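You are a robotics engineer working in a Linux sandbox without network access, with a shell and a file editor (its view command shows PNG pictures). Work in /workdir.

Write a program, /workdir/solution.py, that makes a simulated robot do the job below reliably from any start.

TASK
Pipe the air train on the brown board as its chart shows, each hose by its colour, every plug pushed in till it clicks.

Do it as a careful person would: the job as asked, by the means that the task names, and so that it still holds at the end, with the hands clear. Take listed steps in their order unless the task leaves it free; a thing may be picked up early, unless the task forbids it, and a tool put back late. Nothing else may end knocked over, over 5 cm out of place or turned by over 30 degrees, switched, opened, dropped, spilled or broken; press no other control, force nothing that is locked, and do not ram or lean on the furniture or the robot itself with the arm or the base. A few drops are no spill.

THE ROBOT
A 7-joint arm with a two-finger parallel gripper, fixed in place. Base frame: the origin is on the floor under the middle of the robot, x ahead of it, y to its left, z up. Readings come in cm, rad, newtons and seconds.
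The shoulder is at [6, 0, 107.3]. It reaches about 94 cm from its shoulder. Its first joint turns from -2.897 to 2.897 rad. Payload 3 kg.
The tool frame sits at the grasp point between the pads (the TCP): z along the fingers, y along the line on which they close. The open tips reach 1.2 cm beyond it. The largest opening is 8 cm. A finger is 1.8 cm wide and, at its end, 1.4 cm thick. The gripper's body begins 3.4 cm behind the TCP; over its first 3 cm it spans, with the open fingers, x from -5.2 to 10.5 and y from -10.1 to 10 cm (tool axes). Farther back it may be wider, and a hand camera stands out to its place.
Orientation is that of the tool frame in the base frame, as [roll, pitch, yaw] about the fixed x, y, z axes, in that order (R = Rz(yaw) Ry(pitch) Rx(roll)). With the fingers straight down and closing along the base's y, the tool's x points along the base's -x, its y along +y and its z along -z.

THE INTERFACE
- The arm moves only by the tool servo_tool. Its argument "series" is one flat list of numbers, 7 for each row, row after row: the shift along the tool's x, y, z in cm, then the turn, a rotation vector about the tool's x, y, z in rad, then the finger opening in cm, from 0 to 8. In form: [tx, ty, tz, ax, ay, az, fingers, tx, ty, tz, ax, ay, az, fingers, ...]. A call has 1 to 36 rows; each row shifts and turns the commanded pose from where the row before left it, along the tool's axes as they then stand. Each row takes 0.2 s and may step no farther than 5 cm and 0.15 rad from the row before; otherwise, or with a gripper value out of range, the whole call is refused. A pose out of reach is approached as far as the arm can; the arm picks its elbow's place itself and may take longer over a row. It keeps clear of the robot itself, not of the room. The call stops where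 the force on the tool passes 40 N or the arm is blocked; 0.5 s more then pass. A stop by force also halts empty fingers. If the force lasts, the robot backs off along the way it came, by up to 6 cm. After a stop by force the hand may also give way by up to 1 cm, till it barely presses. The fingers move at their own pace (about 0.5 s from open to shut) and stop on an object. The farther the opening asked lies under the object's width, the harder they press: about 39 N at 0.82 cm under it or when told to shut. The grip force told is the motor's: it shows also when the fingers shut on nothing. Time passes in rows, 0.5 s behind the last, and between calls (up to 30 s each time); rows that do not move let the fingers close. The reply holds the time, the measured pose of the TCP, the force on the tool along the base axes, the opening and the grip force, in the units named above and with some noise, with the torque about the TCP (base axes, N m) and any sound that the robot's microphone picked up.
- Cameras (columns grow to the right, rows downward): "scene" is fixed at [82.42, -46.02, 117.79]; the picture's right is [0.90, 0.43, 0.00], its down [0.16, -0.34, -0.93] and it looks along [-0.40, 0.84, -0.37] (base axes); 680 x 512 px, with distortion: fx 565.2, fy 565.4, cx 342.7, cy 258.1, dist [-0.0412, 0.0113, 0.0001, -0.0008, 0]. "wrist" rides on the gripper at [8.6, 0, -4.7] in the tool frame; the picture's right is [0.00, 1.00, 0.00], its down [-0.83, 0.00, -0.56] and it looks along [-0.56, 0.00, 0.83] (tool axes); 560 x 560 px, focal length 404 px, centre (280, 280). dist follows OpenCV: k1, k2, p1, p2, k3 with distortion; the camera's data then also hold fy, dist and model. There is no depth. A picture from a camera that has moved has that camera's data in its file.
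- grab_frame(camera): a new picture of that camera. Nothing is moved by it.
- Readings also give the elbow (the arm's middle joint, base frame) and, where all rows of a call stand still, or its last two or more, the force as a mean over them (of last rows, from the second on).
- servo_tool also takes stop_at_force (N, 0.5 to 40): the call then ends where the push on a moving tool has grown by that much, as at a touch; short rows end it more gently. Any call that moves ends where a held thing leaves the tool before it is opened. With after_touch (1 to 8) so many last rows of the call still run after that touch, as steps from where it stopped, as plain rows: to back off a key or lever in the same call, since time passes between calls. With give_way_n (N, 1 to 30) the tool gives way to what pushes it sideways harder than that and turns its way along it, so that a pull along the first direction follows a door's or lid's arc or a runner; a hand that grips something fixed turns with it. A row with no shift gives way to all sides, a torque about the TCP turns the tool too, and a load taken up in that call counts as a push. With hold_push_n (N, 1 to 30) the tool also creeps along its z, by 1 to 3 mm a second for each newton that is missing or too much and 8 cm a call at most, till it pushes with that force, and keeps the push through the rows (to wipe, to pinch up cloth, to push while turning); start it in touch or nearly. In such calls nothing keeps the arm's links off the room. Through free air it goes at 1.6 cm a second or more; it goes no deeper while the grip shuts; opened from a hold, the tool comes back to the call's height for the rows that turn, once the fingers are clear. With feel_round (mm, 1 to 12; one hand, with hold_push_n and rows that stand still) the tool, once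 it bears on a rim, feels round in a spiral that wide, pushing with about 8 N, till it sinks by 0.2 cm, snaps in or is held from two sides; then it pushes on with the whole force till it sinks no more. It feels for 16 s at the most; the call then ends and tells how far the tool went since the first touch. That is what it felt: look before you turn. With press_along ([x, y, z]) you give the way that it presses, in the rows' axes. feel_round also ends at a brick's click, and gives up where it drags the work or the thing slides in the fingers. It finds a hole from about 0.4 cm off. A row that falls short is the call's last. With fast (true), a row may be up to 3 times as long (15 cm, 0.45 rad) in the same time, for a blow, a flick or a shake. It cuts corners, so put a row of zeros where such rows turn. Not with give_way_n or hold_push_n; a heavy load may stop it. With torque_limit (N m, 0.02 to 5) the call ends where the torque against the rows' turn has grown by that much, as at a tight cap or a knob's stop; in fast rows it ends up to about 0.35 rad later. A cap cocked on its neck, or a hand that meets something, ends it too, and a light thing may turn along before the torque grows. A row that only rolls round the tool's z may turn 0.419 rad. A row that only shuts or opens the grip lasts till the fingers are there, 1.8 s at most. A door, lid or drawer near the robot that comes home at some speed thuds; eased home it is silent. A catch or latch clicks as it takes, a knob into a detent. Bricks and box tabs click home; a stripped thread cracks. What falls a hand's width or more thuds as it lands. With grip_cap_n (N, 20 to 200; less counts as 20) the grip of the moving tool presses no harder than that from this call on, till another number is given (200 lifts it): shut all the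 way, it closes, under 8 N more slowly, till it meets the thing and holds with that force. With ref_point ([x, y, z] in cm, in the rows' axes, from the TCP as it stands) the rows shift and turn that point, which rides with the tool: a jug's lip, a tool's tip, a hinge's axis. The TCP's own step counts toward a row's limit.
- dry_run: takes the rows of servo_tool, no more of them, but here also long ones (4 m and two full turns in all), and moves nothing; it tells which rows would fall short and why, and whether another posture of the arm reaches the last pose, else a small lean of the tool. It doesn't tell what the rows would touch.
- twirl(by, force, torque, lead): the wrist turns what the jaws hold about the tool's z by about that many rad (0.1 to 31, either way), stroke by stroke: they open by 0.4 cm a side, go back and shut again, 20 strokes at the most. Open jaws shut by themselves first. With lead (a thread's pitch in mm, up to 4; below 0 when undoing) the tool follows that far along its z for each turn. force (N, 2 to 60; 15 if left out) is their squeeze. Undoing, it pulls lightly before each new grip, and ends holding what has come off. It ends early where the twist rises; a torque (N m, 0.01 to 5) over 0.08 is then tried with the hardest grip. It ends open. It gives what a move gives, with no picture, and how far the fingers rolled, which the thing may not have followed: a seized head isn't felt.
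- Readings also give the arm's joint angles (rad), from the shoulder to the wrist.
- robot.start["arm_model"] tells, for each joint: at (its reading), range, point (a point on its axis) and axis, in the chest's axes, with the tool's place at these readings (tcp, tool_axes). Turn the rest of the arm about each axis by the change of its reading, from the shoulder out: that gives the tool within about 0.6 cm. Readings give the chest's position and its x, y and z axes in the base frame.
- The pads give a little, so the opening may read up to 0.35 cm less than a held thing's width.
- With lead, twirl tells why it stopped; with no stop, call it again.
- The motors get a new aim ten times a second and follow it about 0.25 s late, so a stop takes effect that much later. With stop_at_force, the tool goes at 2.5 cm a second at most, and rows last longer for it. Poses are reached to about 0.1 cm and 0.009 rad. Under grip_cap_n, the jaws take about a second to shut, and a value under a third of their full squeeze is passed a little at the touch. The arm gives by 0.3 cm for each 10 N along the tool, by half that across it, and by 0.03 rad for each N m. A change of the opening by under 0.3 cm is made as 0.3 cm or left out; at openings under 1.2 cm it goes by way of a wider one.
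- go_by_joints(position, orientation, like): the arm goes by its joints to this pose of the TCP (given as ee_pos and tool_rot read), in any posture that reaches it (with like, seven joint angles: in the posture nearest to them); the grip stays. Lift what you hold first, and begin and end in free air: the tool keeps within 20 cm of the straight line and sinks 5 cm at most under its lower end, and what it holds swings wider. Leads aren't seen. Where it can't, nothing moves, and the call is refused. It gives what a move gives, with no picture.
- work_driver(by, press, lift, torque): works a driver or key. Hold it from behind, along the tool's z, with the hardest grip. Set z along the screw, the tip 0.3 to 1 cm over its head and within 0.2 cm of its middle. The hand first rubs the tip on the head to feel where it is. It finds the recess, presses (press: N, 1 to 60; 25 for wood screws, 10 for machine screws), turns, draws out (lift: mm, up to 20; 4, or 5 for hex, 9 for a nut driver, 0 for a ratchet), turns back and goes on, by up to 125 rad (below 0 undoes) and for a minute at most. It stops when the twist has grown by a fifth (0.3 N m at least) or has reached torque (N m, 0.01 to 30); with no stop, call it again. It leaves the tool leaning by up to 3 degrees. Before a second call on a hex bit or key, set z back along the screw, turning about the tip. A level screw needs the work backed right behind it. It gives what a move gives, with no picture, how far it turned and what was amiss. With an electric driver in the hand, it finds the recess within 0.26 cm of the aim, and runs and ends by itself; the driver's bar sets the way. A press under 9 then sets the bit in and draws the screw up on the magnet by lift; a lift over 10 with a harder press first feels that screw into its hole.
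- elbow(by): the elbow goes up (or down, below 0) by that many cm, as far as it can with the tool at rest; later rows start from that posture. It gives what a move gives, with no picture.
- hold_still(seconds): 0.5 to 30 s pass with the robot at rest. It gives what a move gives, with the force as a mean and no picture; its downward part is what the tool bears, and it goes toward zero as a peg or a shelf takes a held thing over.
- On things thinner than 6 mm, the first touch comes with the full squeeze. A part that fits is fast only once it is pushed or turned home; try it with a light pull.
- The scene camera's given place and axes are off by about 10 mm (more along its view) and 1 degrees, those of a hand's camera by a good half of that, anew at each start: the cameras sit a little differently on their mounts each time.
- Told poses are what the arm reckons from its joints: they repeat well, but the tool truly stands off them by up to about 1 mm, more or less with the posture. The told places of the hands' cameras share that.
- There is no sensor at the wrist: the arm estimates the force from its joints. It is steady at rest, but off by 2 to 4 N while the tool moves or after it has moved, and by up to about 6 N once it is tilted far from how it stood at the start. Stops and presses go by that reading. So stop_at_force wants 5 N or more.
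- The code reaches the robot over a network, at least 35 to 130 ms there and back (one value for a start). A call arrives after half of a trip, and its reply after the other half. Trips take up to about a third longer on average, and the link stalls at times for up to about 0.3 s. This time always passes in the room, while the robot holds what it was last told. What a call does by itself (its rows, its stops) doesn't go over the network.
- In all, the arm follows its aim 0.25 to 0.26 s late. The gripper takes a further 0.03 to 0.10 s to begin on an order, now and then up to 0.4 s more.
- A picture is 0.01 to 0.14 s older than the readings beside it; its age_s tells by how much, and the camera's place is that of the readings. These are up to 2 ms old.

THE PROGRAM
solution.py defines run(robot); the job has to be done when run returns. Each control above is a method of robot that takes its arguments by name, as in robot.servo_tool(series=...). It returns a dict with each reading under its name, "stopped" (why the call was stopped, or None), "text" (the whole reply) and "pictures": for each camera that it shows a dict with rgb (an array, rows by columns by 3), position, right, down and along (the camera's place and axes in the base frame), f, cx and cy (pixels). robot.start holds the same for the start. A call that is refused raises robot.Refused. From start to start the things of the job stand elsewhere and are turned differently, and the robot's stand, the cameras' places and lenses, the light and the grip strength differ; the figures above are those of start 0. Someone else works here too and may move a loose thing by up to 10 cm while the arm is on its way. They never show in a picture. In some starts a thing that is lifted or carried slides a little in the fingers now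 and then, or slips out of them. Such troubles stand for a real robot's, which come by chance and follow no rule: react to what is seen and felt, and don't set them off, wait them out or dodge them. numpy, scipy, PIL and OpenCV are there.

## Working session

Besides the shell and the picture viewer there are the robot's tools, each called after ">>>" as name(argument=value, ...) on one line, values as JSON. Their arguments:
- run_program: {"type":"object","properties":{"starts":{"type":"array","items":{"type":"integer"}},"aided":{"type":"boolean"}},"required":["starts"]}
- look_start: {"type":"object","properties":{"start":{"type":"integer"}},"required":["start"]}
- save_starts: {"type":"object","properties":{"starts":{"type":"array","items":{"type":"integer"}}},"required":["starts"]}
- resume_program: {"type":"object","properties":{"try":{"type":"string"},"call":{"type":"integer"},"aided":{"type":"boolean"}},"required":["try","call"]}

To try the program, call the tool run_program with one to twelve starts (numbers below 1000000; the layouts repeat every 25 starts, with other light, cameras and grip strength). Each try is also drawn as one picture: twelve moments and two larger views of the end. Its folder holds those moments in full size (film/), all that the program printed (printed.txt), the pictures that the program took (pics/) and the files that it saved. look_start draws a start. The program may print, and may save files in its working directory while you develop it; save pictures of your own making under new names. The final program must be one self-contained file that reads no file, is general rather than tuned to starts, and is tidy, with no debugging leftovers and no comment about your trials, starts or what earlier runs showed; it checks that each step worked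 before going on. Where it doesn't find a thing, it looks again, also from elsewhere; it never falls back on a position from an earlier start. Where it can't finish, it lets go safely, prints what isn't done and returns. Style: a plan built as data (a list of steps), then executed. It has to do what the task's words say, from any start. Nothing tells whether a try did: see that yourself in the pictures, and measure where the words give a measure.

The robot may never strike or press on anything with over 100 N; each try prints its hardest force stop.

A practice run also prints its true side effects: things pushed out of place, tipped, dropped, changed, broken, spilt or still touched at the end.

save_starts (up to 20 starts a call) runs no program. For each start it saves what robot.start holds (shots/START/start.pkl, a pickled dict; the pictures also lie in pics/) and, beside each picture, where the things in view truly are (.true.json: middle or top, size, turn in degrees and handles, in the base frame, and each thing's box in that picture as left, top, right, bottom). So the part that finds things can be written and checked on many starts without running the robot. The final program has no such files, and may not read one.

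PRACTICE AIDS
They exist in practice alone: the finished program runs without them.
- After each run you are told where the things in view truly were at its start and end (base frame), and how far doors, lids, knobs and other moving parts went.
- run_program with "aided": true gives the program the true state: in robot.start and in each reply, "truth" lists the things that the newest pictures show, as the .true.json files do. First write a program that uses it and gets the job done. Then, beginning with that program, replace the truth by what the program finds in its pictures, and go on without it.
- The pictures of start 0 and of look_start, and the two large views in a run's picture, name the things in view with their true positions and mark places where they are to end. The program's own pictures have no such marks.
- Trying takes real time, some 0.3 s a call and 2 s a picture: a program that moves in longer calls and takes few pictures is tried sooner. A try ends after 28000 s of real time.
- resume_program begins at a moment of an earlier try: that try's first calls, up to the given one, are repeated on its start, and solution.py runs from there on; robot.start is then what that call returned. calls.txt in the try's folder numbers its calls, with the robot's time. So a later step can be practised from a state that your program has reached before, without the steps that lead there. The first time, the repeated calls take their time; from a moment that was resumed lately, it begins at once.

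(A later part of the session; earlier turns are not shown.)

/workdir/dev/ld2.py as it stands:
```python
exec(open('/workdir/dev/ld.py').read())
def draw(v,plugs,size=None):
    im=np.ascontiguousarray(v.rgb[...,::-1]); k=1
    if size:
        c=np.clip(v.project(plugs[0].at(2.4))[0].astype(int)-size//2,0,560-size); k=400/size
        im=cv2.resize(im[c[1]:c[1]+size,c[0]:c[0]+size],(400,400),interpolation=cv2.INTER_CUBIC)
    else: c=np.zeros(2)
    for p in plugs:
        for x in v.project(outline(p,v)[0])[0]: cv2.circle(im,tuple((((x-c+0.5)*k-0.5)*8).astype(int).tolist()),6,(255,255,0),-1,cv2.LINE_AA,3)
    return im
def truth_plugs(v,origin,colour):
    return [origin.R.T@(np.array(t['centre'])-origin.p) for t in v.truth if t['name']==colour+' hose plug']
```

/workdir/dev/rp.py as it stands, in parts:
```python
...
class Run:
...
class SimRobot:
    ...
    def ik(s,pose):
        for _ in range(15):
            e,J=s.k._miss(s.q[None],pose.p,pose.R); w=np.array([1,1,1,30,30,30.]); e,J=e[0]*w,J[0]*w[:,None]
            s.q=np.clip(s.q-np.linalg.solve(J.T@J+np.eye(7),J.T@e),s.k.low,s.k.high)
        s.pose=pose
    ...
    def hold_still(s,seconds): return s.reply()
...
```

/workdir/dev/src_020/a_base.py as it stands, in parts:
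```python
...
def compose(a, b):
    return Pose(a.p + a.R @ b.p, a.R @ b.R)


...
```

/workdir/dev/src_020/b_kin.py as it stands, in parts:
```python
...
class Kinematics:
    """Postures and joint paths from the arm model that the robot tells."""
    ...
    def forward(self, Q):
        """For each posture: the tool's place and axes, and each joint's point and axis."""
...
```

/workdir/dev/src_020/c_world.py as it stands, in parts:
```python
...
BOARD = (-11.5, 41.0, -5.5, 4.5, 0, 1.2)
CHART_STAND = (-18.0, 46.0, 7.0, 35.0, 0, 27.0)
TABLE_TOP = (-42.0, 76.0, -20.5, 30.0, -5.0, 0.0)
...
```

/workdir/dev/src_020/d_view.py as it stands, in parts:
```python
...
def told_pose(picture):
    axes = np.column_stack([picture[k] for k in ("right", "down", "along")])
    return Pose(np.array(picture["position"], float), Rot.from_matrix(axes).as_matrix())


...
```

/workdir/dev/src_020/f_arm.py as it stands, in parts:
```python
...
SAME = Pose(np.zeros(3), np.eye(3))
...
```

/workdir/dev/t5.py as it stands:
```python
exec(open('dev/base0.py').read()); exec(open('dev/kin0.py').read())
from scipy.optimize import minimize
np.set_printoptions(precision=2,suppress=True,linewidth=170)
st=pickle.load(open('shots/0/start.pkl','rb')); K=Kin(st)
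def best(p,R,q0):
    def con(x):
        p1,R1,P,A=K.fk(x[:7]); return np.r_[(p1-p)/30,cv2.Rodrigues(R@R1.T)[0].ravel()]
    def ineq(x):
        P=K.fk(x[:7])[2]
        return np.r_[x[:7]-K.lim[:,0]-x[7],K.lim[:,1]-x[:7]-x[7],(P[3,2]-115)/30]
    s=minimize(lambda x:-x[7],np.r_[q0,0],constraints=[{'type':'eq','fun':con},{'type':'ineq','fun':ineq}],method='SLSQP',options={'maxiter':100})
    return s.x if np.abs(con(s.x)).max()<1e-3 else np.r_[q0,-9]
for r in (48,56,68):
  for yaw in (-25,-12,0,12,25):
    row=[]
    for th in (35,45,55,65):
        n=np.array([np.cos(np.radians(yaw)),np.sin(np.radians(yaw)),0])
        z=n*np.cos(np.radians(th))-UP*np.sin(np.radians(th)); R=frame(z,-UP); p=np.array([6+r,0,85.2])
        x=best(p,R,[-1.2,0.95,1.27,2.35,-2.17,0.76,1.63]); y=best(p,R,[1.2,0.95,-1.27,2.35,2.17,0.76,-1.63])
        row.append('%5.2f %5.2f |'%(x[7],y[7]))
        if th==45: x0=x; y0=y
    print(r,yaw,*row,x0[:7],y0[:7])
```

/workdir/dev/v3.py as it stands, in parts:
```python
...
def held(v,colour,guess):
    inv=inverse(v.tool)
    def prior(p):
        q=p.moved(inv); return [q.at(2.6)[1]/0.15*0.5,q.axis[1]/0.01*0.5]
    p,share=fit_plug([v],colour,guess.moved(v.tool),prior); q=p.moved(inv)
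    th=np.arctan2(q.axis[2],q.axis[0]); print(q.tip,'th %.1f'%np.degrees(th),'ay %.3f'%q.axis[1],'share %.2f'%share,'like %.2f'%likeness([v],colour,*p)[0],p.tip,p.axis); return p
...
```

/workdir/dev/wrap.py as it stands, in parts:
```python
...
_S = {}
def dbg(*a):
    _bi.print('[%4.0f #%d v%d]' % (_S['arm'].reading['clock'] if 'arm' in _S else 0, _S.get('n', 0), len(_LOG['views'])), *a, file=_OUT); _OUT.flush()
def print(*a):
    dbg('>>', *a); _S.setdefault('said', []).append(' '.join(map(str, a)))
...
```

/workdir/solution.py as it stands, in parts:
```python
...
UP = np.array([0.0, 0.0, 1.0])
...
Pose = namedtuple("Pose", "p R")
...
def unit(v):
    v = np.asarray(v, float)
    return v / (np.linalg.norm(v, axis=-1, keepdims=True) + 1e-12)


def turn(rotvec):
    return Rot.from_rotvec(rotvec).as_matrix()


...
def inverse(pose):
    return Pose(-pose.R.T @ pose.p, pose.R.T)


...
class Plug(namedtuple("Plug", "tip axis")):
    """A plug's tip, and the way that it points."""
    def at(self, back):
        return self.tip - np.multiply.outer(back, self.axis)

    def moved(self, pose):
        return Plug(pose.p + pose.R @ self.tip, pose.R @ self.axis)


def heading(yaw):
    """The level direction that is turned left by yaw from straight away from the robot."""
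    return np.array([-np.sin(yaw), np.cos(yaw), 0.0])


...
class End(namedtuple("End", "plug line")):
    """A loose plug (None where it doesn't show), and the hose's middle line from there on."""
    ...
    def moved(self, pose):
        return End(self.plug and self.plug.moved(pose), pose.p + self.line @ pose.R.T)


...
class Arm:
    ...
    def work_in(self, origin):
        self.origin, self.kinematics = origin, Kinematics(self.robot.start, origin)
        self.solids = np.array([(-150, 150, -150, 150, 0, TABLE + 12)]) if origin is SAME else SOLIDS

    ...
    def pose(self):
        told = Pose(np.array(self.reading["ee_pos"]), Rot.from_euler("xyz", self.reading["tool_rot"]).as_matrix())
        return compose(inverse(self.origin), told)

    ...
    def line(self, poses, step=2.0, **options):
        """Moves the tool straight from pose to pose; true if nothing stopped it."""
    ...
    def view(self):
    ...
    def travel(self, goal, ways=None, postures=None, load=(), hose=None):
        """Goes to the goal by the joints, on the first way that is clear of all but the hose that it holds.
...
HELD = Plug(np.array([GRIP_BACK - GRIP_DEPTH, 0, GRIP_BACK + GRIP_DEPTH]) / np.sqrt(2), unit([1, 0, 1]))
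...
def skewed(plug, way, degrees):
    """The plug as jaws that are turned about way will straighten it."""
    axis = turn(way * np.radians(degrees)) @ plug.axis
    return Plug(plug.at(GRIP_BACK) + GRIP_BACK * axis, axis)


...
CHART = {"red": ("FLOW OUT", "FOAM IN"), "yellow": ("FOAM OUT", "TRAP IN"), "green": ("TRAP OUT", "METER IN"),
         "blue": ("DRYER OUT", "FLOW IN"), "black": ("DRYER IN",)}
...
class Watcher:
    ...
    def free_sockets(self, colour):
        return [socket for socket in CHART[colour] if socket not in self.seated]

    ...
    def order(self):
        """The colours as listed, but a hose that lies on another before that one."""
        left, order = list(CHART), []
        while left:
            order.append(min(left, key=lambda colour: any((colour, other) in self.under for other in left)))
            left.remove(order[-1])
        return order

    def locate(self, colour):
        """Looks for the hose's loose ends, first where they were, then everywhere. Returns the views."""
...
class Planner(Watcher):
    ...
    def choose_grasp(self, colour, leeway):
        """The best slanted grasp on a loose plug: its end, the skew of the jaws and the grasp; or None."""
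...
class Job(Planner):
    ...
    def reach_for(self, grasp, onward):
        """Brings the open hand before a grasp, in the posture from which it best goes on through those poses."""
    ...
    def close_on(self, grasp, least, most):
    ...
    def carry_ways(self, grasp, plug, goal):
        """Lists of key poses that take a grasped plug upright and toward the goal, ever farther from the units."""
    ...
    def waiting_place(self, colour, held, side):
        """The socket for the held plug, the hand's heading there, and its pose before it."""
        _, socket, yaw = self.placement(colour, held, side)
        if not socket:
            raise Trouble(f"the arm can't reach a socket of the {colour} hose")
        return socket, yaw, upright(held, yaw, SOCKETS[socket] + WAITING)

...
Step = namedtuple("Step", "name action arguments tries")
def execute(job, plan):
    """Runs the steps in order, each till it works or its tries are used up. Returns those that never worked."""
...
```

View /workdir/tmp/m.png

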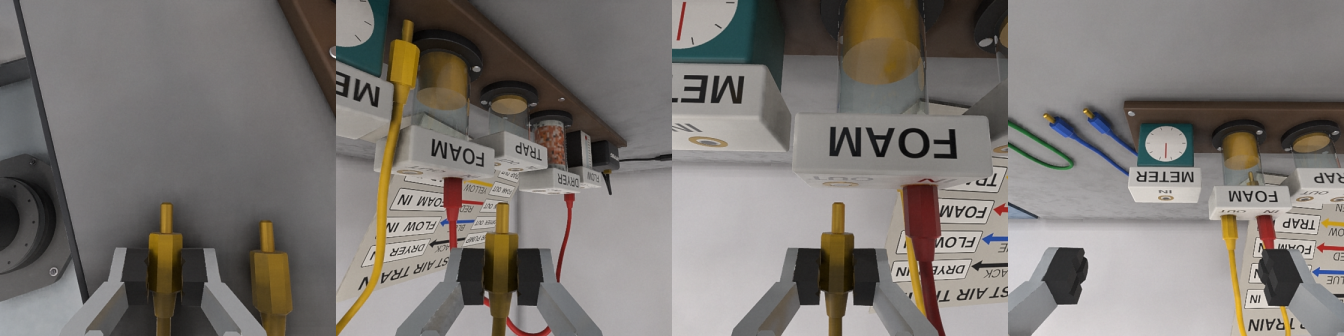

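```bash
cd /workdir; cat dev/exp.sh; cat > dev/resume.py <<'E'
# usage: python dev/resume.py RUN V0 [experiment.py]  -> solution.py that resumes at the 'locate' whose first view is V0
import sys,pickle,base64,glob
run,v0=sys.argv[1],int(sys.argv[2])
log=pickle.load(open('/workdir/runs/%s/log.pkl'%run,'rb'))
ev=[e for e in log['events'] if e[0]=='locate' and e[2]['v']==v0][0]
st=ev[2]
src=''.join(open(f).read() for f in sorted(glob.glob('/workdir/dev/src/[a-z]_*.py')))
stub='''
import pickle as _p, base64 as _b
_ST=_p.loads(_b.b64decode(%r))
def resumed(robot):
    st=_ST; j=Job(robot); j.arm.work_in(Pose(*st['origin'])); j.seated=set(st['seated']); j.hanging=dict(st['hanging']); j.arm.arches=dict(st['arches']); j.under=st['under']
    j.ends={c:[End(p and Plug(*p),l) for p,l in es] for c,es in st['ends'].items()}
    j.arm.mount=Pose(*st['mount']); j.arm.opening=st['opening']; j.arm.camera_offsets=[Pose(*x) for x in st['offsets']]; _S['arm']=j.arm
    return j
def run(robot):
    job=resumed(robot); order=job.order()
    execute(job,[*(Step(f"pipe the {c} hose",Job.pipe,(c,),5) for c in order),*(Step(f"check the {c} hose",Job.inspect,(c,),3) for c in order),Step("park",Job.park,(),2)])
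    print('left',[s for c in CHART for s in job.free_sockets(c)])
'''%base64.b64encode(pickle.dumps(st))
exp=open(sys.argv[3]).read() if len(sys.argv)>3 else ''
open('/workdir/solution.py','w').write(src+stub+exp+open('/workdir/dev/wrap.py').read())
print('resume try',run,'call',st['n'],'colour',ev[1])
E
cat > dev/x1.py <<'E'
def tell(job,colour,tag,cam='scene'):
    arm=job.arm; r=arm.robot.grab_frame(camera=cam); o=arm.origin
    T=[t for t in r.get('truth',[]) if t['name'].startswith(colour)]
    P=[(o.R.T@(np.array(t['centre'])-o.p),t.get('tilt')) for t in T if t['name'].endswith('plug')]
    h=HELD.moved(arm.pose); c=h.at(2.4); y=arm.pose.R[:,1]; right=unit(-y*[1,1,0]); fw=np.cross(UP,right); B=np.array([right,fw,UP])
    out=[((B@(p-c)).round(1).tolist(),t) for p,t in P if np.linalg.norm(p-c)>1.0]
    hose=[[(B@(o.R.T@(np.array(x)-o.p)-c)).round(0).astype(int).tolist() for x in [t['centre']]+t['corners']] for t in T if 'corners' in t and not t['name'].endswith('plug')]
    dbg(tag,'at',c.round(0),'pitch %.0f'%np.degrees(np.arcsin(-h.axis[2])),'partner',out,'hose',hose)
def run(robot):
    job=resumed(robot); arm=job.arm; colour='green'
    views=job.locate(colour); end,skew,grasp=job.choose_grasp(colour,2.5)
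    plug=skewed(end.plug,grasp.way,skew); held=plug.moved(inverse(grasp.pose))
    socket,yaw,goal=job.waiting_place(colour,held,end.side)
    job.reach_for(grasp,next(job.carry_ways(grasp,plug,goal))+[goal])
    job.close_on(grasp,1.2,1.7)
    ways=list(job.carry_ways(grasp,plug,goal)); arm.line(ways[0][:1],step=1.0)
    go=arm.robot.go_by_joints
    class W:
        def __init__(s,r): s.r=r; s.Refused=r.Refused; s.start=r.start
        def __getattr__(s,n): return getattr(s.r,n)
        def go_by_joints(s,**k):
            rep=s.r.go_by_joints(**k); arm.reading=rep; tell(job,colour,'go'); return rep
    arm.robot=W(arm.robot)
    arm.travel(goal,[w[1:] for w in ways],load=[held.tip],hose=colour)
    arm.robot=arm.robot.r
    arm.view(); tell(job,colour,'wait','wrist')
    arm.robot.hold_still(seconds=5); tell(job,colour,'5s','wrist')
    base=Pose(goal.p+[0,-3,6],goal.R); arm.line([base]); tell(job,colour,'high')
    fw=heading(yaw); right=np.cross(fw,UP)
    for name,w in [('left25',-fw*0.44),('left45',-fw*0.8),('fwd35',-right*0.6),('right30',fw*0.5),('left45',-fw*0.8)]:
        ok=arm.line([Pose(base.p,turn(w)@base.R)]); tell(job,colour,name+str(ok))
        arm.line([base]); tell(job,colour,' back')
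E
python dev/resume.py 020_start2 103 dev/x1.py
```

```text
#!/bin/bash
# builds solution.py = sources + experiment file (which redefines run) + wrapper
cd /workdir; cat dev/src/[a-z]_*.py "$1" dev/wrap.py > solution.py; python3 -m py_compile solution.py
resume try 020_start2 call 479 colour green
```

>>> resume_program(try="020_start2", call=479, aided=true)

```text
start 2: the program ran to its end; ended at 867 s after 54 calls; force stops 0; side effects: at green a is still touched; at green hose is still touched; picture: runs/021_start2/film.png
truly, at the start (base frame, cm): blue air hose middle [84.5, 12.9, 74.4]; blue hose plug middle [74.7, 6.1, 74.7], turned -93.0 degrees; blue hose plug middle [73.5, 10.9, 74.7], turned -73.0 degrees; red air hose middle [29.4, 37.3, 74.4]; red hose plug middle [39.1, 30.6, 74.7], turned 37.0 degrees; red hose plug middle [35.1, 27.8, 74.7], turned 36.0 degrees; yellow air hose middle [52.2, 18.8, 74.4]; yellow hose plug middle [40.6, 21.1, 74.7], turned -120.0 degrees; yellow hose plug middle [43.2, 25.2, 74.7], turned -121.0 degrees; green air hose middle [73.9, 7.6, 75.2]; green hose plug middle [69.1, -1.9, 74.7], turned -41.0 degrees; green hose plug middle [65.0, 0.5, 74.7], turned -28.0 degrees; black air hose middle [29.3, 58.9, 77.0]; black hose plug middle [15.4, 59.0, 74.7], turned -58.0 degrees
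truly, at the end (base frame, cm): blue air hose middle [84.4, 12.9, 74.4]; blue hose plug middle [74.7, 6.2, 74.7], turned -84.0 degrees; blue hose plug middle [73.5, 10.9, 74.7], turned -90.0 degrees; red air hose middle [53.7, 33.6, 94.3]; red hose plug middle [45.0, 40.7, 84.6], turned -4.0 degrees; red hose plug middle [60.5, 25.2, 86.1], turned -5.0 degrees; yellow air hose middle [58.1, 28.0, 95.8]; yellow hose plug middle [63.2, 22.5, 86.1], turned 107.0 degrees; yellow hose plug middle [54.5, 31.2, 84.1], turned 100.0 degrees; green air hose middle [59.7, 7.7, 102.8]; green hose plug middle [59.8, 9.9, 94.0], turned 94.0 degrees; green hose plug middle [57.6, 8.1, 90.6], turned 99.0 degrees; black air hose middle [45.1, 45.5, 90.1]; black hose plug middle [48.3, 37.3, 86.1], turned 47.0 degrees
```

```bash
cd /workdir; cut -c1-260 runs/021*/dbg.txt
```

```text
[ 816 #9 v3] located green [0, 1, 2] (([51.1, -13.0, 0.8], [0.4, -0.92, -0.0]), 38, -1) (([46.4, -14.2, 0.8], [0.4, -0.92, -0.02]), 38, 1) err [0.3, 0.3]
[ 816 #9 v3]  grasp [ 51.11 -13.01   0.78] way [-0.  0. -1.] skew 0 slant 45 3.4 room 1.1 0s
[ 831 #17 v3] go at [ 51. -13.   7.] pitch 23 partner [([-4.3, 2.0, -6.1], 81)] hose [[[1, 11, 0], [0, 2, 1], [5, 16, 2], [3, 18, 2], [-4, 4, -6]]]
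[ 832 #19 v3] go at [ 51. -12.   9.] pitch 45 partner [([-2.0, 4.9, -7.6], 52)] hose [[[2, 10, 3], [0, 2, 1], [6, 13, 7], [3, 16, 7], [-2, 7, -6]]]
[ 834 #21 v3] go at [ 50. -12.  11.] pitch 67 partner [([0.1, 7.0, -6.8], 24)] hose [[[2, 8, 6], [0, 1, 2], [6, 9, 10], [2, 12, 12], [0, 1, 2]]]
[ 836 #23 v3] go at [ 50. -11.  14.] pitch 88 partner [([1.6, 1.0, -2.9], 21)] hose [[[2, 0, 9], [0, 0, 2], [6, -1, 14], [6, 0, 12], [0, 1, 3]]]
[ 837 #25 v3] go at [ 36. -11.  14.] pitch 90 partner [([-1.2, 0.9, -2.7], 15)] hose [[[1, 0, 9], [-1, -1, 14], [4, -1, 15], [5, -1, 12], [-2, 1, 3]]]
[ 839 #27 v3] go at [36. -9. 14.] pitch 90 partner [([1.5, 1.2, -2.9], 22)] hose [[[2, 0, 9], [0, -1, 14], [5, -1, 15], [5, -1, 12], [0, 1, 2]]]
[ 840 #30 v4] wait at [36. -9. 14.] pitch 90 partner [([1.5, 1.3, -2.9], 22)] hose [[[2, 0, 9], [0, -1, 14], [5, -2, 15], [5, -1, 12], [0, 1, 2]]]
[ 840 #32 v4] 5s at [36. -9. 14.] pitch 90 partner [([1.5, 1.3, -2.9], 22)] hose [[[2, 0, 9], [0, -1, 14], [5, -2, 15], [5, -1, 12], [0, 1, 2]]]
[ 847 #34 v4] high at [ 36. -12.  20.] pitch 90 partner [([1.5, 1.3, -3.0], 22)] hose [[[2, 0, 9], [0, -2, 14], [5, -2, 15], [5, -1, 12], [0, 1, 2]]]
[ 849 #36 v4] left25True at [ 37. -11.  20.] pitch 65 partner [([-1.8, 0.2, -4.4], 40)] hose [[[-5, -1, 8], [-9, -3, 13], [-1, 0, 2], [-1, 0, 2], [-9, -3, 12]]]
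[ 850 #38 v4]  back at [ 36. -11.  20.] pitch 90 partner [([-2.3, -1.3, -3.5], 17)] hose [[[0, -2, 9], [-2, -4, 14], [4, -2, 13], [1, 0, 7], [-4, -2, 2]]]
[ 853 #40 v4] left45True at [ 37. -11.  20.] pitch 44 partner [([-5.8, -0.9, -9.1], 43)] hose [[[-9, -1, 4], [-15, -3, 8], [-2, 0, 1], [-2, 0, 1], [-15, -3, 8]]]
[ 855 #42 v4]  back at [ 36. -11.  20.] pitch 90 partner [([-1.8, -1.0, -3.3], 18)] hose [[[0, -2, 9], [-2, -4, 15], [4, -2, 14], [2, 0, 8], [-3, -1, 2]]]
[ 857 #44 v4] fwd35True at [ 37. -12.  20.] pitch 56 partner [([-1.7, -2.6, -2.3], 40)] hose [[[0, 5, 8], [-3, 0, 1], [-2, -1, 0], [4, 7, 11], [1, 9, 14]]]
[ 859 #46 v4]  back at [ 36. -11.  20.] pitch 90 partner [([-1.6, -0.9, -3.3], 17)] hose [[[0, -1, 9], [-2, -3, 15], [4, -2, 14], [3, 0, 10], [-3, -1, 2]]]
[ 860 #48 v4] right30True at [ 36. -12.  20.] pitch 61 partner [([-2.9, -0.9, -2.2], 10)] hose [[[4, -1, 8], [-2, -1, 0], [10, -3, 13], [10, -2, 10], [-2, -1, 0]]]
[ 862 #50 v4]  back at [ 36. -12.  20.] pitch 90 partner [([-1.6, -0.8, -3.3], 18)] hose [[[0, -1, 9], [-2, -3, 15], [4, -2, 14], [3, 0, 10], [-3, -1, 2]]]
[ 864 #52 v4] left45True at [ 37. -11.  20.] pitch 44 partner [([-5.6, -0.9, -9.1], 44)] hose [[[-9, -1, 4], [-15, -3, 8], [-2, 0, 1], [-2, 0, 1], [-15, -3, 8]]]
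[ 867 #54 v4]  back at [ 36. -11.  20.] pitch 90 partner [([-2.4, -1.4, -3.6], 17)] hose [[[0, -2, 9], [-2, -4, 14], [4, -2, 13], [1, 0, 7], [-4, -2, 2]]]
```

```bash
cd /workdir; head -30 tmp/t5.py; ls tmp/*.pkl; ls runs | tr '\n' ' '; ls shots | tr '\n' ' '
```

```text
exec(open('/workdir/dev/rp.py').read())
L=pickle.load(open('/workdir/tmp/layouts.pkl','rb'))
def G(r): return 'skew %d way %s slant %.0f open %.1f'%(r[1],r[2].way,np.degrees(np.arcsin(r[0].plug.axis @ r[2].pose.R[:, 2])),r[2].opening)
for k,(o,H) in L.items():
    j=Job(FakeRobot(pickle.load(open('/workdir/shots/%d/start.pkl'%k,'rb')))); j.arm.work_in(Pose(*o))
    j.ends={c:[End(p and Plug(*p),l) for p,l in es] if c!='black' else [] for c,es in H.items()}
    print('start',k,j.arm.kinematics.shoulder)
    for c in ['red','yellow','green','blue']:
        t=time.time(); r=j.choose_grasp(c,2.5); t1=time.time()-t
        P=' '.join('%+d:%.1f %s %.0f'%(s,x[0],x[1],np.degrees(x[2])) for s in (1,-1) for x in [j.placement(c,HELD,s)])
        if r: print('  ',c,P,'| grasp side',r[0].side,G(r),'%.1fs'%t1)
        else:
            try:
                t=time.time(); r=j.choose_move(c,[]); print('  ',c,P,'| MOVE arc', r[0].arc, r[0].point[:2], 'by', (r[2][-1].p - r[1].pose.p)[:2], 'turn %.0f' % np.degrees(Rot.from_matrix(r[2][-1].R @ r[1].pose.R.T).as_rotvec()[2]),'%.1f+%.1fs'%(t1,time.time()-t))
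            except Trouble as e: print('  ',c,P,e,time.time()-t)
        j.seated|=set(CHART[c]); j.ends[c]=[]; j.arm.arches[c]=arch(*[SOCKETS[x]+3.4*UP for x in CHART[c]])
tmp/cal0.pkl
tmp/cals.pkl
tmp/cals2.pkl
tmp/layouts.pkl
002_start1 004_start0 005_start0 006_start0 007_start0 008_start0 008_start1 008_start2 008_start3 009_start10 009_start12 009_start13 009_start14 009_start4 009_start6 009_start8 010_start0 011_start0 012_start0 013_start0 014_start0 015_start0 016_start0 017_start0 018_start0 018_start2 018_start3 019_start2 020_start0 020_start2 020_start3 020_start5 021_start2 0 1 10 11 12 13 14 2 3 4 5 6 7 8 9 
```

```bash
cd /workdir; cat > tmp/a4.py <<'E'
exec(open('/workdir/dev/rp.py').read())
L=pickle.load(open('/workdir/tmp/layouts.pkl','rb'))
L={k:(o,H) for k,(o,H) in L.items()}
for k in (0,2,3,5):
    R=Run('020_start%d'%k); st=[e for e in R.log['events'] if e[0]=='locate'][0][2]
    L[k]=(st['origin'],st['ends'])
pickle.dump(L,open('tmp/layouts.pkl','wb'))
C=dict(red=(0,0,220),yellow=(0,180,220),green=(0,150,0),blue=(220,60,0),black=(0,0,0))
ims=[]
for k in sorted(L):
    im=np.full((190,480,3),255,np.uint8); f=lambda p:(int((p[0]+42)*4),int((24-p[1])*4))
    for b in (BOARD,CHART_STAND,TABLE_TOP): cv2.rectangle(im,f((b[0],b[2])),f((b[1],b[3])),(150,150,150),1)
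    for c,es in L[k][1].items():
        for i,(p,l) in enumerate(es):
            if i==0: cv2.polylines(im,[np.array([f(x) for x in l])],False,C[c],1,cv2.LINE_AA)
            if p: P=Plug(*p); cv2.line(im,f(P.tip),f(P.at(4.8)),C[c],4)
    cv2.putText(im,str(k),(5,20),0,0.6,(0,0,0),1); ims.append(im)
while len(ims)%3: ims.append(ims[0]*0+255)
cv2.imwrite('tmp/m.png',np.vstack([np.hstack(ims[i:i+3]) for i in range(0,len(ims),3)]))
E
python tmp/a4.py
```

```text
(no output)
```

View /workdir/tmp/m.png

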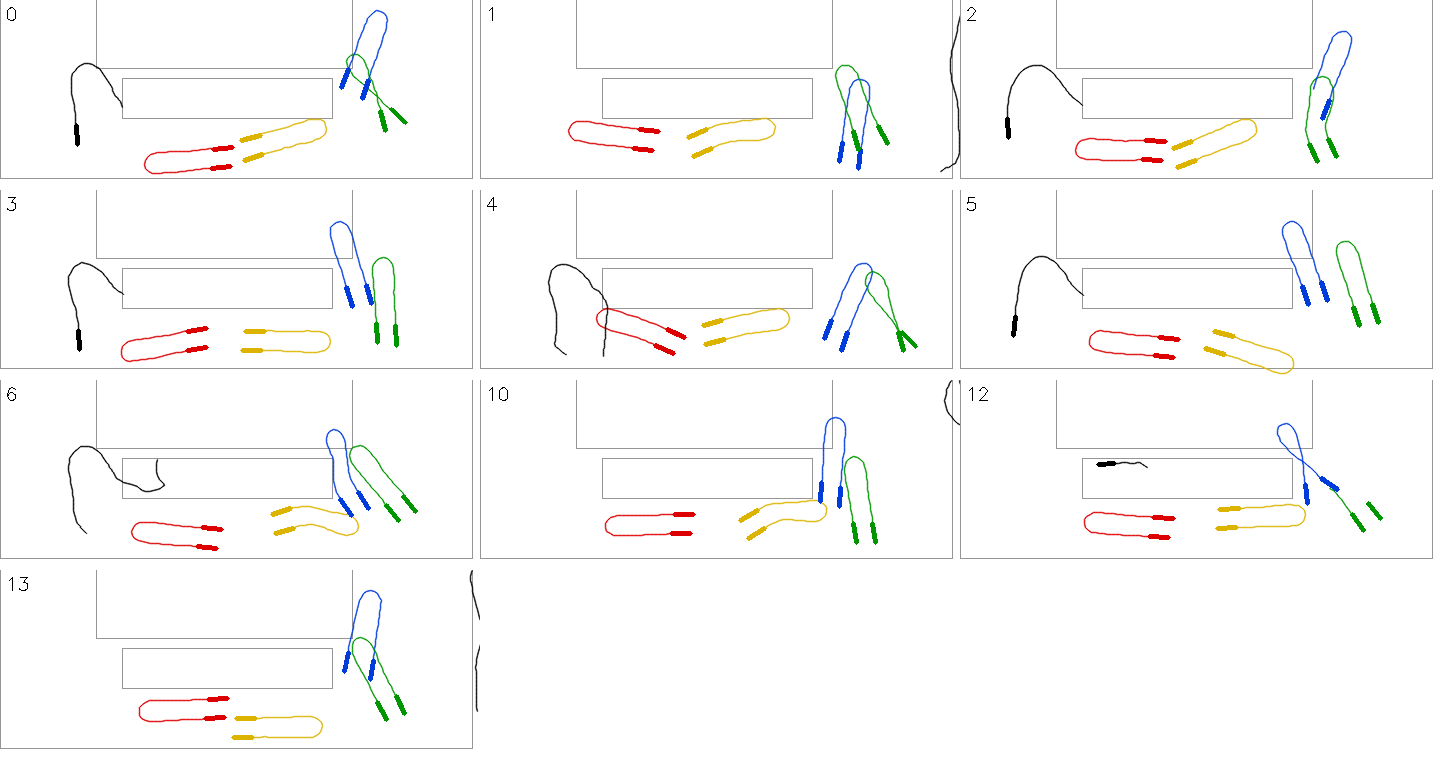

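```bash
cd /workdir; cat > tmp/a5.py <<'E'
exec(open('/workdir/dev/rp.py').read())
np.set_printoptions(precision=1,suppress=True,linewidth=200)
L=pickle.load(open('/workdir/tmp/layouts.pkl','rb'))
def rest(end,other):
    steps=np.vstack([-end.plug.axis,np.diff(end.line,axis=0),other.plug.axis if other else np.diff(end.line,axis=0)[-1]])
    a=np.unwrap(np.arctan2(steps[:,1],steps[:,0])); return a-a[0]   # + = turns left seen from above along the hose = partner on hand's right?
def hang(a0,B,W,roll=0):
    # angles from up, positive toward hand's right
    a0=a0[1:]; n=len(a0); ln=np.r_[np.ones(n-1),2.4]; m=np.r_[np.ones(n-1),W]; beyond=np.cumsum(m[::-1])[::-1]-np.r_[np.full(n-1,.5),0]
    a=a0+roll
    for _ in range(150):
        M=np.cumsum((beyond*ln*np.sin(a))[::-1])[::-1]
        a=a+0.3*(a0+roll+np.cumsum(M)/B-a)
    x=np.cumsum(ln*np.sin(a))+2.4*np.sin(roll); z=np.cumsum(ln*np.cos(a))+2.4*np.cos(roll)
    return x[-1],z[-1],np.degrees(a[-1]-np.pi*np.sign(a[-1])),x[np.argmax(z)],z.max()
def ends(k,c): return [End(p and Plug(*p),l) for p,l in L[k][1][c]]
data=[]
for k,c,i,obs in [(0,'red',-1,(-5.9,-5.5,14)),(3,'red',-1,(-6,-6.4,15)),(0,'yellow',-1,(-5.9,-6.3,15)),(3,'yellow',-1,(-6,-5.4,15)),(2,'red',1,(5.7,-7.2,-12)),(5,'red',1,(5.5,-6.8,-12)),(2,'yellow',-1,(-5.8,-6.1,15)),(3,'blue',1,(6.2,-6.6,-11)),(5,'green',1,(5.3,-6.3,-12)),(2,'green',-1,(1.5,-2.9,-21)),(0,'green',1,(6,-6.8,-15))]:
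    E=ends(k,c); e=[x for x in E if x.side==i][0]; o=[x for x in E if x is not e][0]; data.append((k,c,rest(e,o),obs))
def res(x): return np.concatenate([(np.array(hang(a,x[0]*1000,x[1])[:3])-obs)*[1,1,0.1] for _,_,a,obs in data[:9]])
f=least_squares(res,[5,10]); print(f.x); B,W=f.x[0]*1000,f.x[1]
for k,c,a,obs in data: print(k,c,np.array(hang(a,B,W)),obs)
for r in (-25,-45,30): print(r,np.array(hang(data[9][2],B,W,np.radians(r))))
for k in sorted(L):
    for c in ('red','yellow','green','blue'):
        E=ends(k,c)
        print(k,c,*[(e.side,len(e.line),np.array(hang(rest(e,([x for x in E if x is not e]+[None])[0]),B,W)[:3])) for e in E if e.plug])
E
python tmp/a5.py
```

```text
[ 1.3 -2.6]
0 red [-2.3 -5.7 68.9  6.9  6.9] (-5.9, -5.5, 14)
3 red [-2.3 -5.8 69.2  7.1  6.6] (-6, -6.4, 15)
0 yellow [-2.3 -5.9 68.3  6.8  7. ] (-5.9, -6.3, 15)
3 yellow [-2.3 -5.7 69.1  6.7  7.2] (-6, -5.4, 15)
2 red [  2.4  -7.  -61.7  -6.5   7.5] (5.7, -7.2, -12)
5 red [  2.3  -7.3 -59.   -7.5   7.7] (5.5, -6.8, -12)
2 yellow [-2.5 -6.  65.8  7.7  7. ] (-5.8, -6.1, 15)
3 blue [  2.3  -7.2 -59.4  -7.6   7.5] (6.2, -6.6, -11)
5 green [  2.3  -7.9 -55.1  -9.4   7.9] (5.3, -6.3, -12)
2 green [  0.7  -5.  -17.6 -11.8   8.6] (1.5, -2.9, -21)
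0 green [  3.3   1.  -97.6  -6.    6.8] (6, -6.8, -15)
-25 [  3.1  -2.  -53.7  -3.5   3.6]
-45 [-27.8  -4.2 135.8  -3.6   2.3]
30 [-1.7 -6.  84.2 10.   8.2]
0 red (1, 38, array([  2.3,  -7.4, -59.4])) (-1, 38, array([-2.3, -5.7, 68.9]))
0 yellow (-1, 38, array([-2.3, -5.9, 68.3])) (1, 38, array([  2.3,  -7.3, -58.9]))
0 green (-1, 38, array([-4.9, -2.3, 77.6])) (1, 38, array([  3.3,   1. , -97.6]))
0 blue (1, 38, array([  2.1,  -7.5, -60.4])) (-1, 38, array([-2.1, -6.4, 68.2]))
1 red (1, 38, array([  2.4,  -7.1, -60.2])) (-1, 38, array([  2.2, -13.3,  90.1]))
1 yellow (-1, 38, array([-2.4, -4.2, 67.1])) (1, 38, array([  2.6,  -8.5, -54.1]))
1 green (-1, 38, array([-1.8, -6.6, 61.3])) (1, 38, array([  1.5,  -8.6, -52.2]))
1 blue (-1, 38, array([-2.4, -5.8, 69.2])) (1, 38, array([  2.4,  -7.6, -57.9]))
2 red (1, 38, array([  2.4,  -7. , -61.7])) (-1, 38, array([-2.3, -5.4, 70.3]))
2 yellow (-1, 38, array([-2.5, -6. , 65.8])) (1, 38, array([  2.4,  -6.8, -60.4]))
2 green (1, 38, array([  2.8,  -9.2, -48.8])) (-1, 38, array([  0.7,  -5. , -17.6]))
2 blue (-1, 38, array([-2.5, -4.9, 75.7]))
3 red (1, 38, array([  2.3,  -7. , -61. ])) (-1, 38, array([-2.3, -5.8, 69.2]))
3 yellow (-1, 38, array([-2.3, -5.7, 69.1])) (1, 38, array([  2.3,  -7.8, -55.6]))
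3 green (1, 38, array([  2.4,  -7.5, -57.2])) (-1, 38, array([-2.4, -6.2, 66. ]))
3 blue (1, 38, array([  2.3,  -7.2, -59.4])) (-1, 38, array([-2.4, -6. , 67.3]))
4 red (-1, 38, array([-2.5, -6.2, 67.1])) (1, 38, array([  2.3,  -6.4, -60.5]))
4 yellow (-1, 38, array([-2.3, -5.7, 66.9])) (1, 38, array([  2.4,  -8. , -56.6]))
4 green (1, 38, array([-2.3, -1.5, 84.3])) (1, 38, array([  4.,  -2., -83.]))
4 blue (1, 38, array([  2.2,  -7.3, -57.9])) (-1, 38, array([-2.3, -5.4, 68.7]))
5 red (1, 38, array([  2.3,  -7.3, -59. ])) (-1, 38, array([-2.5, -5.9, 67.8]))
5 yellow (-1, 38, array([-2.3, -5.5, 69.6])) (1, 38, array([  2.5,  -7.3, -58.5]))
5 green (1, 38, array([  2.3,  -7.9, -55.1])) (-1, 38, array([-2.4, -6.2, 65.2]))
5 blue (1, 38, array([  2.3,  -7.8, -55.2])) (-1, 38, array([-2.4, -6.2, 64.6]))
6 red (-1, 38, array([-2.4, -5.7, 68.8])) (1, 38, array([  2.3,  -7.7, -56.6]))
6 yellow (-1, 38, array([  1.8,  -3.8, -24.7])) (1, 38, array([  2.4, -10.1, -45.1]))
6 green (1, 38, array([  2.2,  -7.3, -59.5])) (-1, 38, array([-2.4, -5.3, 69.2]))
6 blue (-1, 38, array([  2.9,  -1.1, -42.6])) (1, 38, array([  2.3,  -9.6, -48.7]))
10 red (-1, 38, array([-2.4, -6.2, 65.9])) (1, 38, array([  2.4,  -7.6, -57.2]))
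10 yellow (-1, 38, array([  1.1,  -4.7, -19.6])) (1, 38, array([  2.4, -10. , -45.8]))
10 green (1, 38, array([  2.3,  -7.3, -59.2])) (-1, 38, array([-2.3, -6.3, 65.7]))
10 blue (-1, 38, array([-2.4, -5.9, 66.8])) (1, 38, array([  2.4,  -7.4, -57.4]))
12 red (-1, 38, array([-2.5, -6.2, 65.4])) (1, 38, array([  2.4,  -7.1, -59.6]))
12 yellow (-1, 38, array([-2.4, -5.8, 68.4])) (1, 38, array([  2.4,  -7.6, -56.7]))
12 green (-1, 10, array([0.5, 8.9, 2.3])) (-1, 23, array([ 6.6, 14.2, 10.7]))
12 blue (-1, 38, array([-5.3,  0.2, 89. ])) (1, 38, array([  4.2,   2. , -98.2]))
13 red (1, 38, array([  2.4,  -7.5, -57.3])) (-1, 38, array([-2.4, -6. , 66. ]))
13 yellow (1, 38, array([  2.4,  -6.9, -61. ])) (-1, 38, array([-2.4, -6.2, 65.7]))
13 green (-1, 38, array([-2.3, -5.9, 68.2])) (1, 26, array([ -5.4,   8. , -69.2]))
13 blue (-1, 38, array([-1.8, -7.5, 63.1])) (1, 38, array([  1.8,  -9. , -54.2]))
```

```bash
cd /workdir; sed -i 's/return a-a0\[0\]/XX/; s/return a-a\[0\] /return a[0]-a /' tmp/a5.py; sed -i 's/^        print(k,c,\*/        if c!="red": print(k,c,*/' tmp/a5.py; python tmp/a5.py | sed 's/array//g'
```

```text
[ 11.4 118.3]
0 red [ -7.3  -5.3 -11.2 -10.2  14.8] (-5.9, -5.5, 14)
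3 red [ -7.6  -5.7 -10.7 -10.8  14.4] (-6, -6.4, 15)
0 yellow [ -7.2  -5.4 -11.9 -10.1  14.8] (-5.9, -6.3, 15)
3 yellow [ -7.   -5.1 -12.4  -9.8  15. ] (-6, -5.4, 15)
2 red [ 6.6 -5.9 11.1  8.6 15. ] (5.7, -7.2, -12)
5 red [ 6.3 -6.  10.   8.5 15.1] (5.5, -6.8, -12)
2 yellow [ -7.   -5.6 -10.  -10.1  14.8] (-5.8, -6.1, 15)
3 blue [ 6.5 -6.1  9.4  8.7 15. ] (6.2, -6.6, -11)
5 green [ 6.1 -6.4  8.5  8.3 15. ] (5.3, -6.3, -12)
2 green [  1.6  -3.5 -17.3   3.4  16.5] (1.5, -2.9, -21)
0 green [ 5.6 -3.4 17.9  9.4 15.5] (6, -6.8, -15)
-25 [ -5.8  -5.7 -25.   -7.4  15.4]
-45 [ -8.3 -10.3 -31.7 -12.7  10.9]
30 [ 6.5 -8.1 -9.5 12.1 10.2]
0 yellow (-1, 38, ([ -7.2,  -5.4, -11.9])) (1, 38, ([ 6.6, -6.3,  8.7]))
0 green (-1, 38, ([ -3.9,  -4.6, -13.8])) (1, 38, ([ 5.6, -3.4, 17.9]))
0 blue (1, 38, ([ 7. , -6.4, 10.3])) (-1, 38, ([ -7.8,  -6. , -11.7]))
1 yellow (-1, 38, ([ -2.3,  -2.5, -13.8])) (1, 38, ([ 8.3, -9.1,  3.7]))
1 green (-1, 38, ([-6.8, -4.9, -9.4])) (1, 38, ([ 7.1, -6.6,  6.7]))
1 blue (-1, 38, ([ -7.1,  -5.4, -12.1])) (1, 38, ([ 6.6, -6.7,  9.2]))
2 yellow (-1, 38, ([ -7. ,  -5.6, -10. ])) (1, 38, ([ 6.3, -5.7,  9.6]))
2 green (1, 38, ([  8.9, -11.4,  -3.2])) (-1, 38, ([  1.6,  -3.5, -17.3]))
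2 blue (-1, 38, ([ -7.3,  -5.2, -14.5]))
3 yellow (-1, 38, ([ -7. ,  -5.1, -12.4])) (1, 38, ([ 6.4, -6.5,  7.7]))
3 green (1, 38, ([ 6.2, -6.2,  8.5])) (-1, 38, ([ -7.1,  -5.6, -10.9]))
3 blue (1, 38, ([ 6.5, -6.1,  9.4])) (-1, 38, ([ -7.1,  -5.5, -11.1]))
4 yellow (-1, 38, ([ -5.9,  -4.4, -12.1])) (1, 38, ([ 7.2, -7.2,  7.6]))
4 green (1, 38, ([ -2.1,  -1.4, -17.1])) (1, 38, ([ 5.5, -4.5, 14.8]))
4 blue (1, 38, ([ 6.7, -6.1,  8.3])) (-1, 38, ([ -6.9,  -4.7, -10.9]))
5 yellow (-1, 38, ([ -7. ,  -4.9, -12.5])) (1, 38, ([ 6.6, -6.4,  8. ]))
5 green (1, 38, ([ 6.1, -6.4,  8.5])) (-1, 38, ([ -6.9,  -5.5, -10.6]))
5 blue (1, 38, ([ 6.2, -6.4,  8.3])) (-1, 38, ([-6.9, -5.6, -9.9]))
6 yellow (-1, 38, ([  1.8,  -2.6, -16.2])) (1, 38, ([  8.8, -11. ,  -1.3]))
6 green (1, 38, ([ 6.7, -6.1,  9.7])) (-1, 38, ([ -7. ,  -4.9, -10.9]))
6 blue (-1, 38, ([  0.3,  -1. , -15.9])) (1, 38, ([  8.7, -10. ,   0.9]))
10 yellow (-1, 38, ([  1.3,  -2.9, -15.7])) (1, 38, ([  8.7, -10.8,  -0.8]))
10 green (1, 38, ([ 6.4, -6.1, 10. ])) (-1, 38, ([ -7.2,  -5.7, -10.5]))
10 blue (-1, 38, ([ -7. ,  -5.4, -10.4])) (1, 38, ([ 6.3, -6.2,  8.4]))
12 yellow (-1, 38, ([ -7.2,  -5.4, -11. ])) (1, 38, ([ 6.2, -6.3,  8.7]))
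12 green (-1, 10, ([-0.7,  8.9, -5.4])) (-1, 23, ([-10.4,   6.4, -58.7]))
12 blue (-1, 38, ([ -3. ,  -3.5, -17.8])) (1, 38, ([ 4. , -2.9, 17.3]))
13 yellow (1, 38, ([ 6.6, -5.9,  9.4])) (-1, 38, ([ -6.9,  -5.5, -10.6]))
13 green (-1, 38, ([ -7.2,  -5.3, -11.4])) (1, 26, ([ 6.7,  7.5, 27.2]))
13 blue (-1, 38, ([ -7.8,  -6.5, -10.7])) (1, 38, ([ 8. , -7.3,  5.7]))
```

```bash
cd /workdir; cat > tmp/a6.py <<'E'
exec(open('/workdir/dev/rp.py').read())
import json
np.set_printoptions(precision=2,suppress=True,linewidth=200)
st=pickle.load(open('shots/0/start.pkl','rb')); print(st['arm_model'])
R=Run('021_start2'); fs=sorted(glob.glob(R.d+'/pics/*scene.png')); print([os.path.basename(f) for f in fs])
js=[j for j in R.log['joints'] if j[2] is not None]
K=Kinematics(R.start,SAME)
def balls(q):
    p,Rr,P,A=K.forward(q); P,A,p,Rr=P[0],A[0],p[0],Rr[0]
    f=unit(P[5]-P[3]); f=A[4]*np.sign(A[4]@f); out=[]
    for s,col in ((1,(0,0,255)),(-1,(0,255,0))):
        for a,b,r in [(0,7.5,5.5),(-8,9,3.5),(-15,7,3.5)]: out.append((P[5]+a*f+s*b*A[5],r,col))
    out+= [(P[5],5.5,(255,0,0)),(P[5]-22*f,6,(255,0,0)),(P[5]-30*f,6,(255,0,0)),(P[3],7,(255,0,0)),(p-13.5*Rr[:,2],5.5,(255,255,0)),(p-22*Rr[:,2],5.5,(255,255,0)),(p-33*Rr[:,2],5,(255,255,0)),(P[6],2,(0,255,255))]
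    return out
ims=[]
for f,j in zip(fs[-16:-10:4],js[-6::4]):
    c=json.load(open(f[:-4]+'.json')); im=cv2.imread(f); C=told_pose(c)
    for x,r,col in balls(np.array(j[2])):
        l=(x-C.p)@C.R; cv2.circle(im,(int(c['cx']+c['f']*l[0]/l[2]),int(c['cy']+c['f']*l[1]/l[2])),int(c['f']*r/l[2]),col,1)
    ims.append(im)
cv2.imwrite('tmp/m.png',np.hstack(ims))
E
python tmp/a6.py
```

```text
{'at': [0.4208, -0.60755, -0.02304, 2.63562, -0.01449, 1.113, 0.40858], 'range': [[-2.86234, 2.86234], [-1.72788, 1.72788], [-2.86234, 2.86234], [0.10472, 3.03687], [-2.86234, 2.86234], [-0.57596, 3.12414], [-3.64774, 2.07694]], 'point': [[6.0, 0.0, 0.0], [6.0, 0.0, 0.0], [-10.46, -7.37, 25.95], [-4.2, -4.78, 30.65], [30.81, 10.24, 21.1], [30.81, 10.24, 21.1], [38.88, 13.74, 10.4]], 'axis': [[0.0, 0.0, 1.0], [-0.4085, 0.9127, 0.0], [-0.521, -0.2332, 0.8211], [-0.3911, 0.9202, 0.0132], [0.8234, 0.3563, -0.4417], [-0.397, 0.9178, 0.0002], [0.0002, 0.0003, -1.0]], 'slides': [False, False, False, False, False, False, False], 'tcp': [38.89, 13.74, 0.4], 'tool_axes': [[-1.0, 0.0003, -0.0002], [0.0003, 1.0, 0.0003], [0.0002, 0.0003, -1.0]]}
['547_scene.png', '549_scene.png', '551_scene.png', '553_scene.png', '555_scene.png', '557_scene.png', '564_scene.png', '566_scene.png', '568_scene.png', '570_scene.png', '572_scene.png', '574_scene.png', '576_scene.png', '578_scene.png', '580_scene.png', '582_scene.png', '584_scene.png']
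```

View /workdir/tmp/m.png

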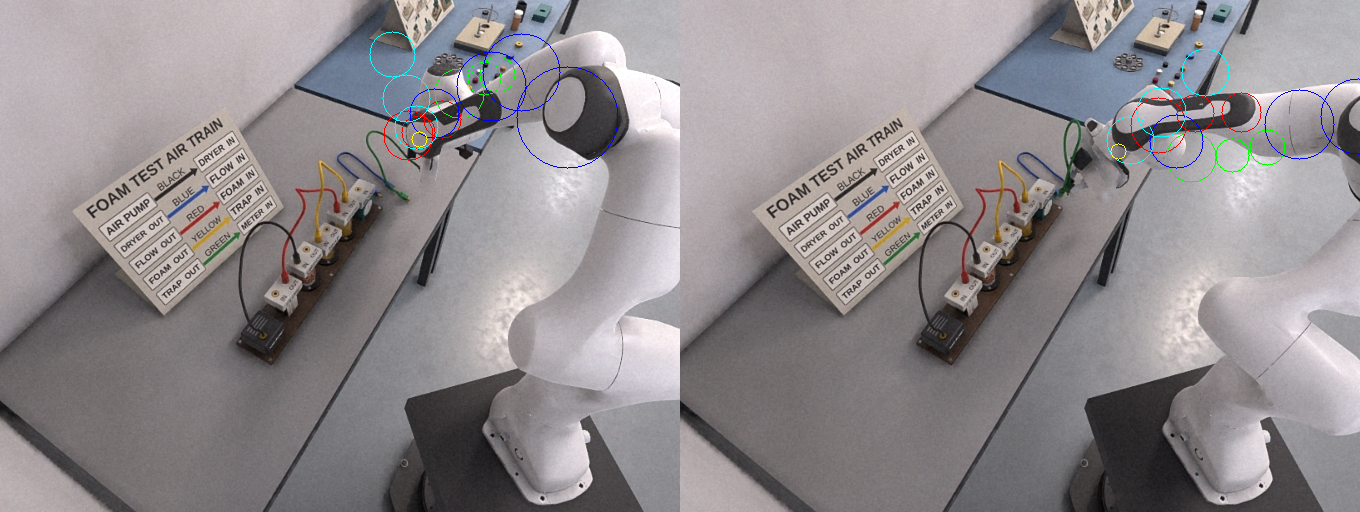

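```bash
cd /workdir; cat > tmp/a7.py <<'E'
exec(open('/workdir/dev/rp.py').read())
np.set_printoptions(precision=1,suppress=True,linewidth=200)
for name,k,go in [('020_start0',48,5.5),('020_start2',48,5.5),('020_start2',106,6),('020_start5',94,4),('020_start5',68,6)]:
    R=Run(name); x=R.log['views'][k]; o=Pose(*x['origin']); tool=Pose(*x['tool']); K=Kinematics(R.start,o)
    js=[j for j in R.log['joints'] if j[2] is not None]
    q=[j for j in js if np.linalg.norm(np.array(j[1]['position'])-compose(o,tool).p)<0.12][0][2]
    S=SimRobot(R.start,q); S.ik(compose(o,Pose(tool.p-go*UP,tool.R)))
    p,Rr,P,A=[a[0] for a in K.forward(S.q)]
    print(name,k,'bulge',P[5]+7.5*A[5],'bar',P[5]-9*A[4]+9*A[5],P[5]-16*A[4]+7*A[5],'wrist',P[5],'l7',p-22*Rr[:,2])
    for t in x['truth']:
        if 'corners' in t and t['top_z']>85: print('     ',t['name'],[(o.R.T@(np.array(c)-o.p)).round(0).astype(int).tolist() for c in t['corners']],t['top_z']-74)
R=Run('020_start3'); x=R.log['views'][-1]; o=Pose(*x['origin'])
for x in R.log['views'][-12::4]:
  for t in x['truth']:
    if 'corners' in t and t['top_z']>85: print('     ',t['name'],[(o.R.T@(np.array(c)-o.p)).round(0).astype(int).tolist() for c in t['corners']],round(t['top_z']-74))
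print({c:(l.min(0),l.max(0)) for c,l in [e for e in R.log['events'] if e[0]=='locate'][-1][2]['arches'].items()})
E
python tmp/a7.py
```

```text
020_start0 48 bulge [38.1  0.8 14.6] bar [30.6 -2.3 18.9] [27.1 -5.7 24.3] wrist [43.3 -1.5 19.4] l7 [47.5  6.3 18.7]
      red air hose [[4, 0, 13], [26, 0, 14], [26, 0, 14], [4, 0, 13]] 27.299999999999997
      yellow air hose [[17, 0, 12], [29, 0, 14], [29, 0, 14], [17, 0, 16]] 29.400000000000006
020_start2 48 bulge [33.8 -2.2 15.5] bar [26.5 -4.9 20.3] [23.1 -8.  25.9] wrist [39.3 -4.8 20. ] l7 [44.4  2.1 17.7]
      red air hose [[4, 0, 13], [26, 0, 14], [26, 0, 14], [4, 0, 13]] 26.599999999999994
      yellow air hose [[17, 0, 13], [30, 0, 14], [30, 0, 14], [17, 0, 16]] 29.400000000000006
020_start2 106 bulge [34.9 -4.6 17.5] bar [29.4 -8.8 23.4] [ 27.9 -12.5  29.5] wrist [41.4 -5.6 21. ] l7 [44.5  1.9 17.3]
      red air hose [[4, 0, 13], [26, 0, 14], [26, 0, 14], [4, 0, 13]] 26.200000000000003
      yellow air hose [[18, -1, 24], [30, 0, 14], [30, 0, 14], [17, 0, 16]] 29.200000000000003
      black air hose [[-9, -2, 10], [8, 0, 14], [6, 8, 20], [-9, 0, 13]] 21.700000000000003
020_start5 94 bulge [38.8 -5.9 13.3] bar [31.  -8.6 17.1] [ 27.  -11.7  22.3] wrist [43.7 -8.2 18.5] l7 [46.8  0.1 19.3]
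      red air hose [[4, 0, 13], [26, 0, 14], [26, 0, 14], [4, 0, 13]] 26.5
      yellow air hose [[30, 0, 14], [30, 0, 14], [23, 10, 25], [22, 9, 23]] 26.0
      green air hose [[21, 0, 12], [36, 0, 12], [36, 0, 12], [21, 0, 12]] 26.599999999999994
020_start5 68 bulge [41.7 -2.9 20.1] bar [ 37.9 -10.5  23.5] [ 38.  -16.7  27.2] wrist [48.6 -3.6 22.8] l7 [50.7  4.5 19.9]
      red air hose [[4, 0, 13], [26, 0, 14], [26, 0, 14], [4, 0, 13]] 26.5
      yellow air hose [[30, 0, 14], [30, 0, 14], [23, 10, 25], [22, 9, 23]] 26.0
      blue air hose [[12, 0, 14], [12, 0, 14], [0, 0, 13], [0, 0, 13]] 29
      red air hose [[4, 0, 13], [26, 0, 14], [26, 0, 14], [4, 0, 13]] 27
      yellow air hose [[17, 0, 12], [29, 0, 14], [29, 0, 14], [17, 0, 16]] 29
      green air hose [[21, 0, 12], [36, 0, 12], [36, 0, 12], [21, 0, 12]] 26
      black air hose [[-11, -7, 17], [8, 0, 14], [8, 0, 14], [-11, -2, 12]] 21
      blue air hose [[12, 0, 14], [12, 0, 14], [0, 0, 13], [0, 0, 13]] 29
      red air hose [[4, 0, 13], [26, 0, 14], [26, 0, 14], [4, 0, 13]] 27
      yellow air hose [[17, 0, 12], [29, 0, 14], [29, 0, 14], [17, 0, 16]] 29
      green air hose [[21, 0, 12], [36, 0, 12], [36, 0, 12], [21, 0, 12]] 26
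      black air hose [[-11, -7, 17], [8, 0, 14], [8, 0, 14], [-11, -2, 12]] 21
      blue air hose [[12, 0, 14], [12, 0, 14], [0, 0, 13], [0, 0, 13]] 29
      red air hose [[4, 0, 13], [26, 0, 14], [26, 0, 14], [4, 0, 13]] 27
      yellow air hose [[17, 0, 12], [29, 0, 14], [29, 0, 14], [17, 0, 16]] 29
      green air hose [[21, 0, 12], [36, 0, 12], [36, 0, 12], [21, 0, 12]] 26
      black air hose [[-11, -7, 17], [8, 0, 14], [8, 0, 14], [-11, -2, 12]] 21
{'red': (array([ 3.8,  0. , 13. ]), array([25.8,  0. , 25.1])), 'yellow': (array([17.2,  0. , 12.5]), array([29.6,  0. , 27.6])), 'blue': (array([ 0.,  0., 13.]), array([12.4,  0. , 27.9])), 'green': (array([21. ,  0. , 12.1]), array([36.3,  0. , 25.8]))}
```

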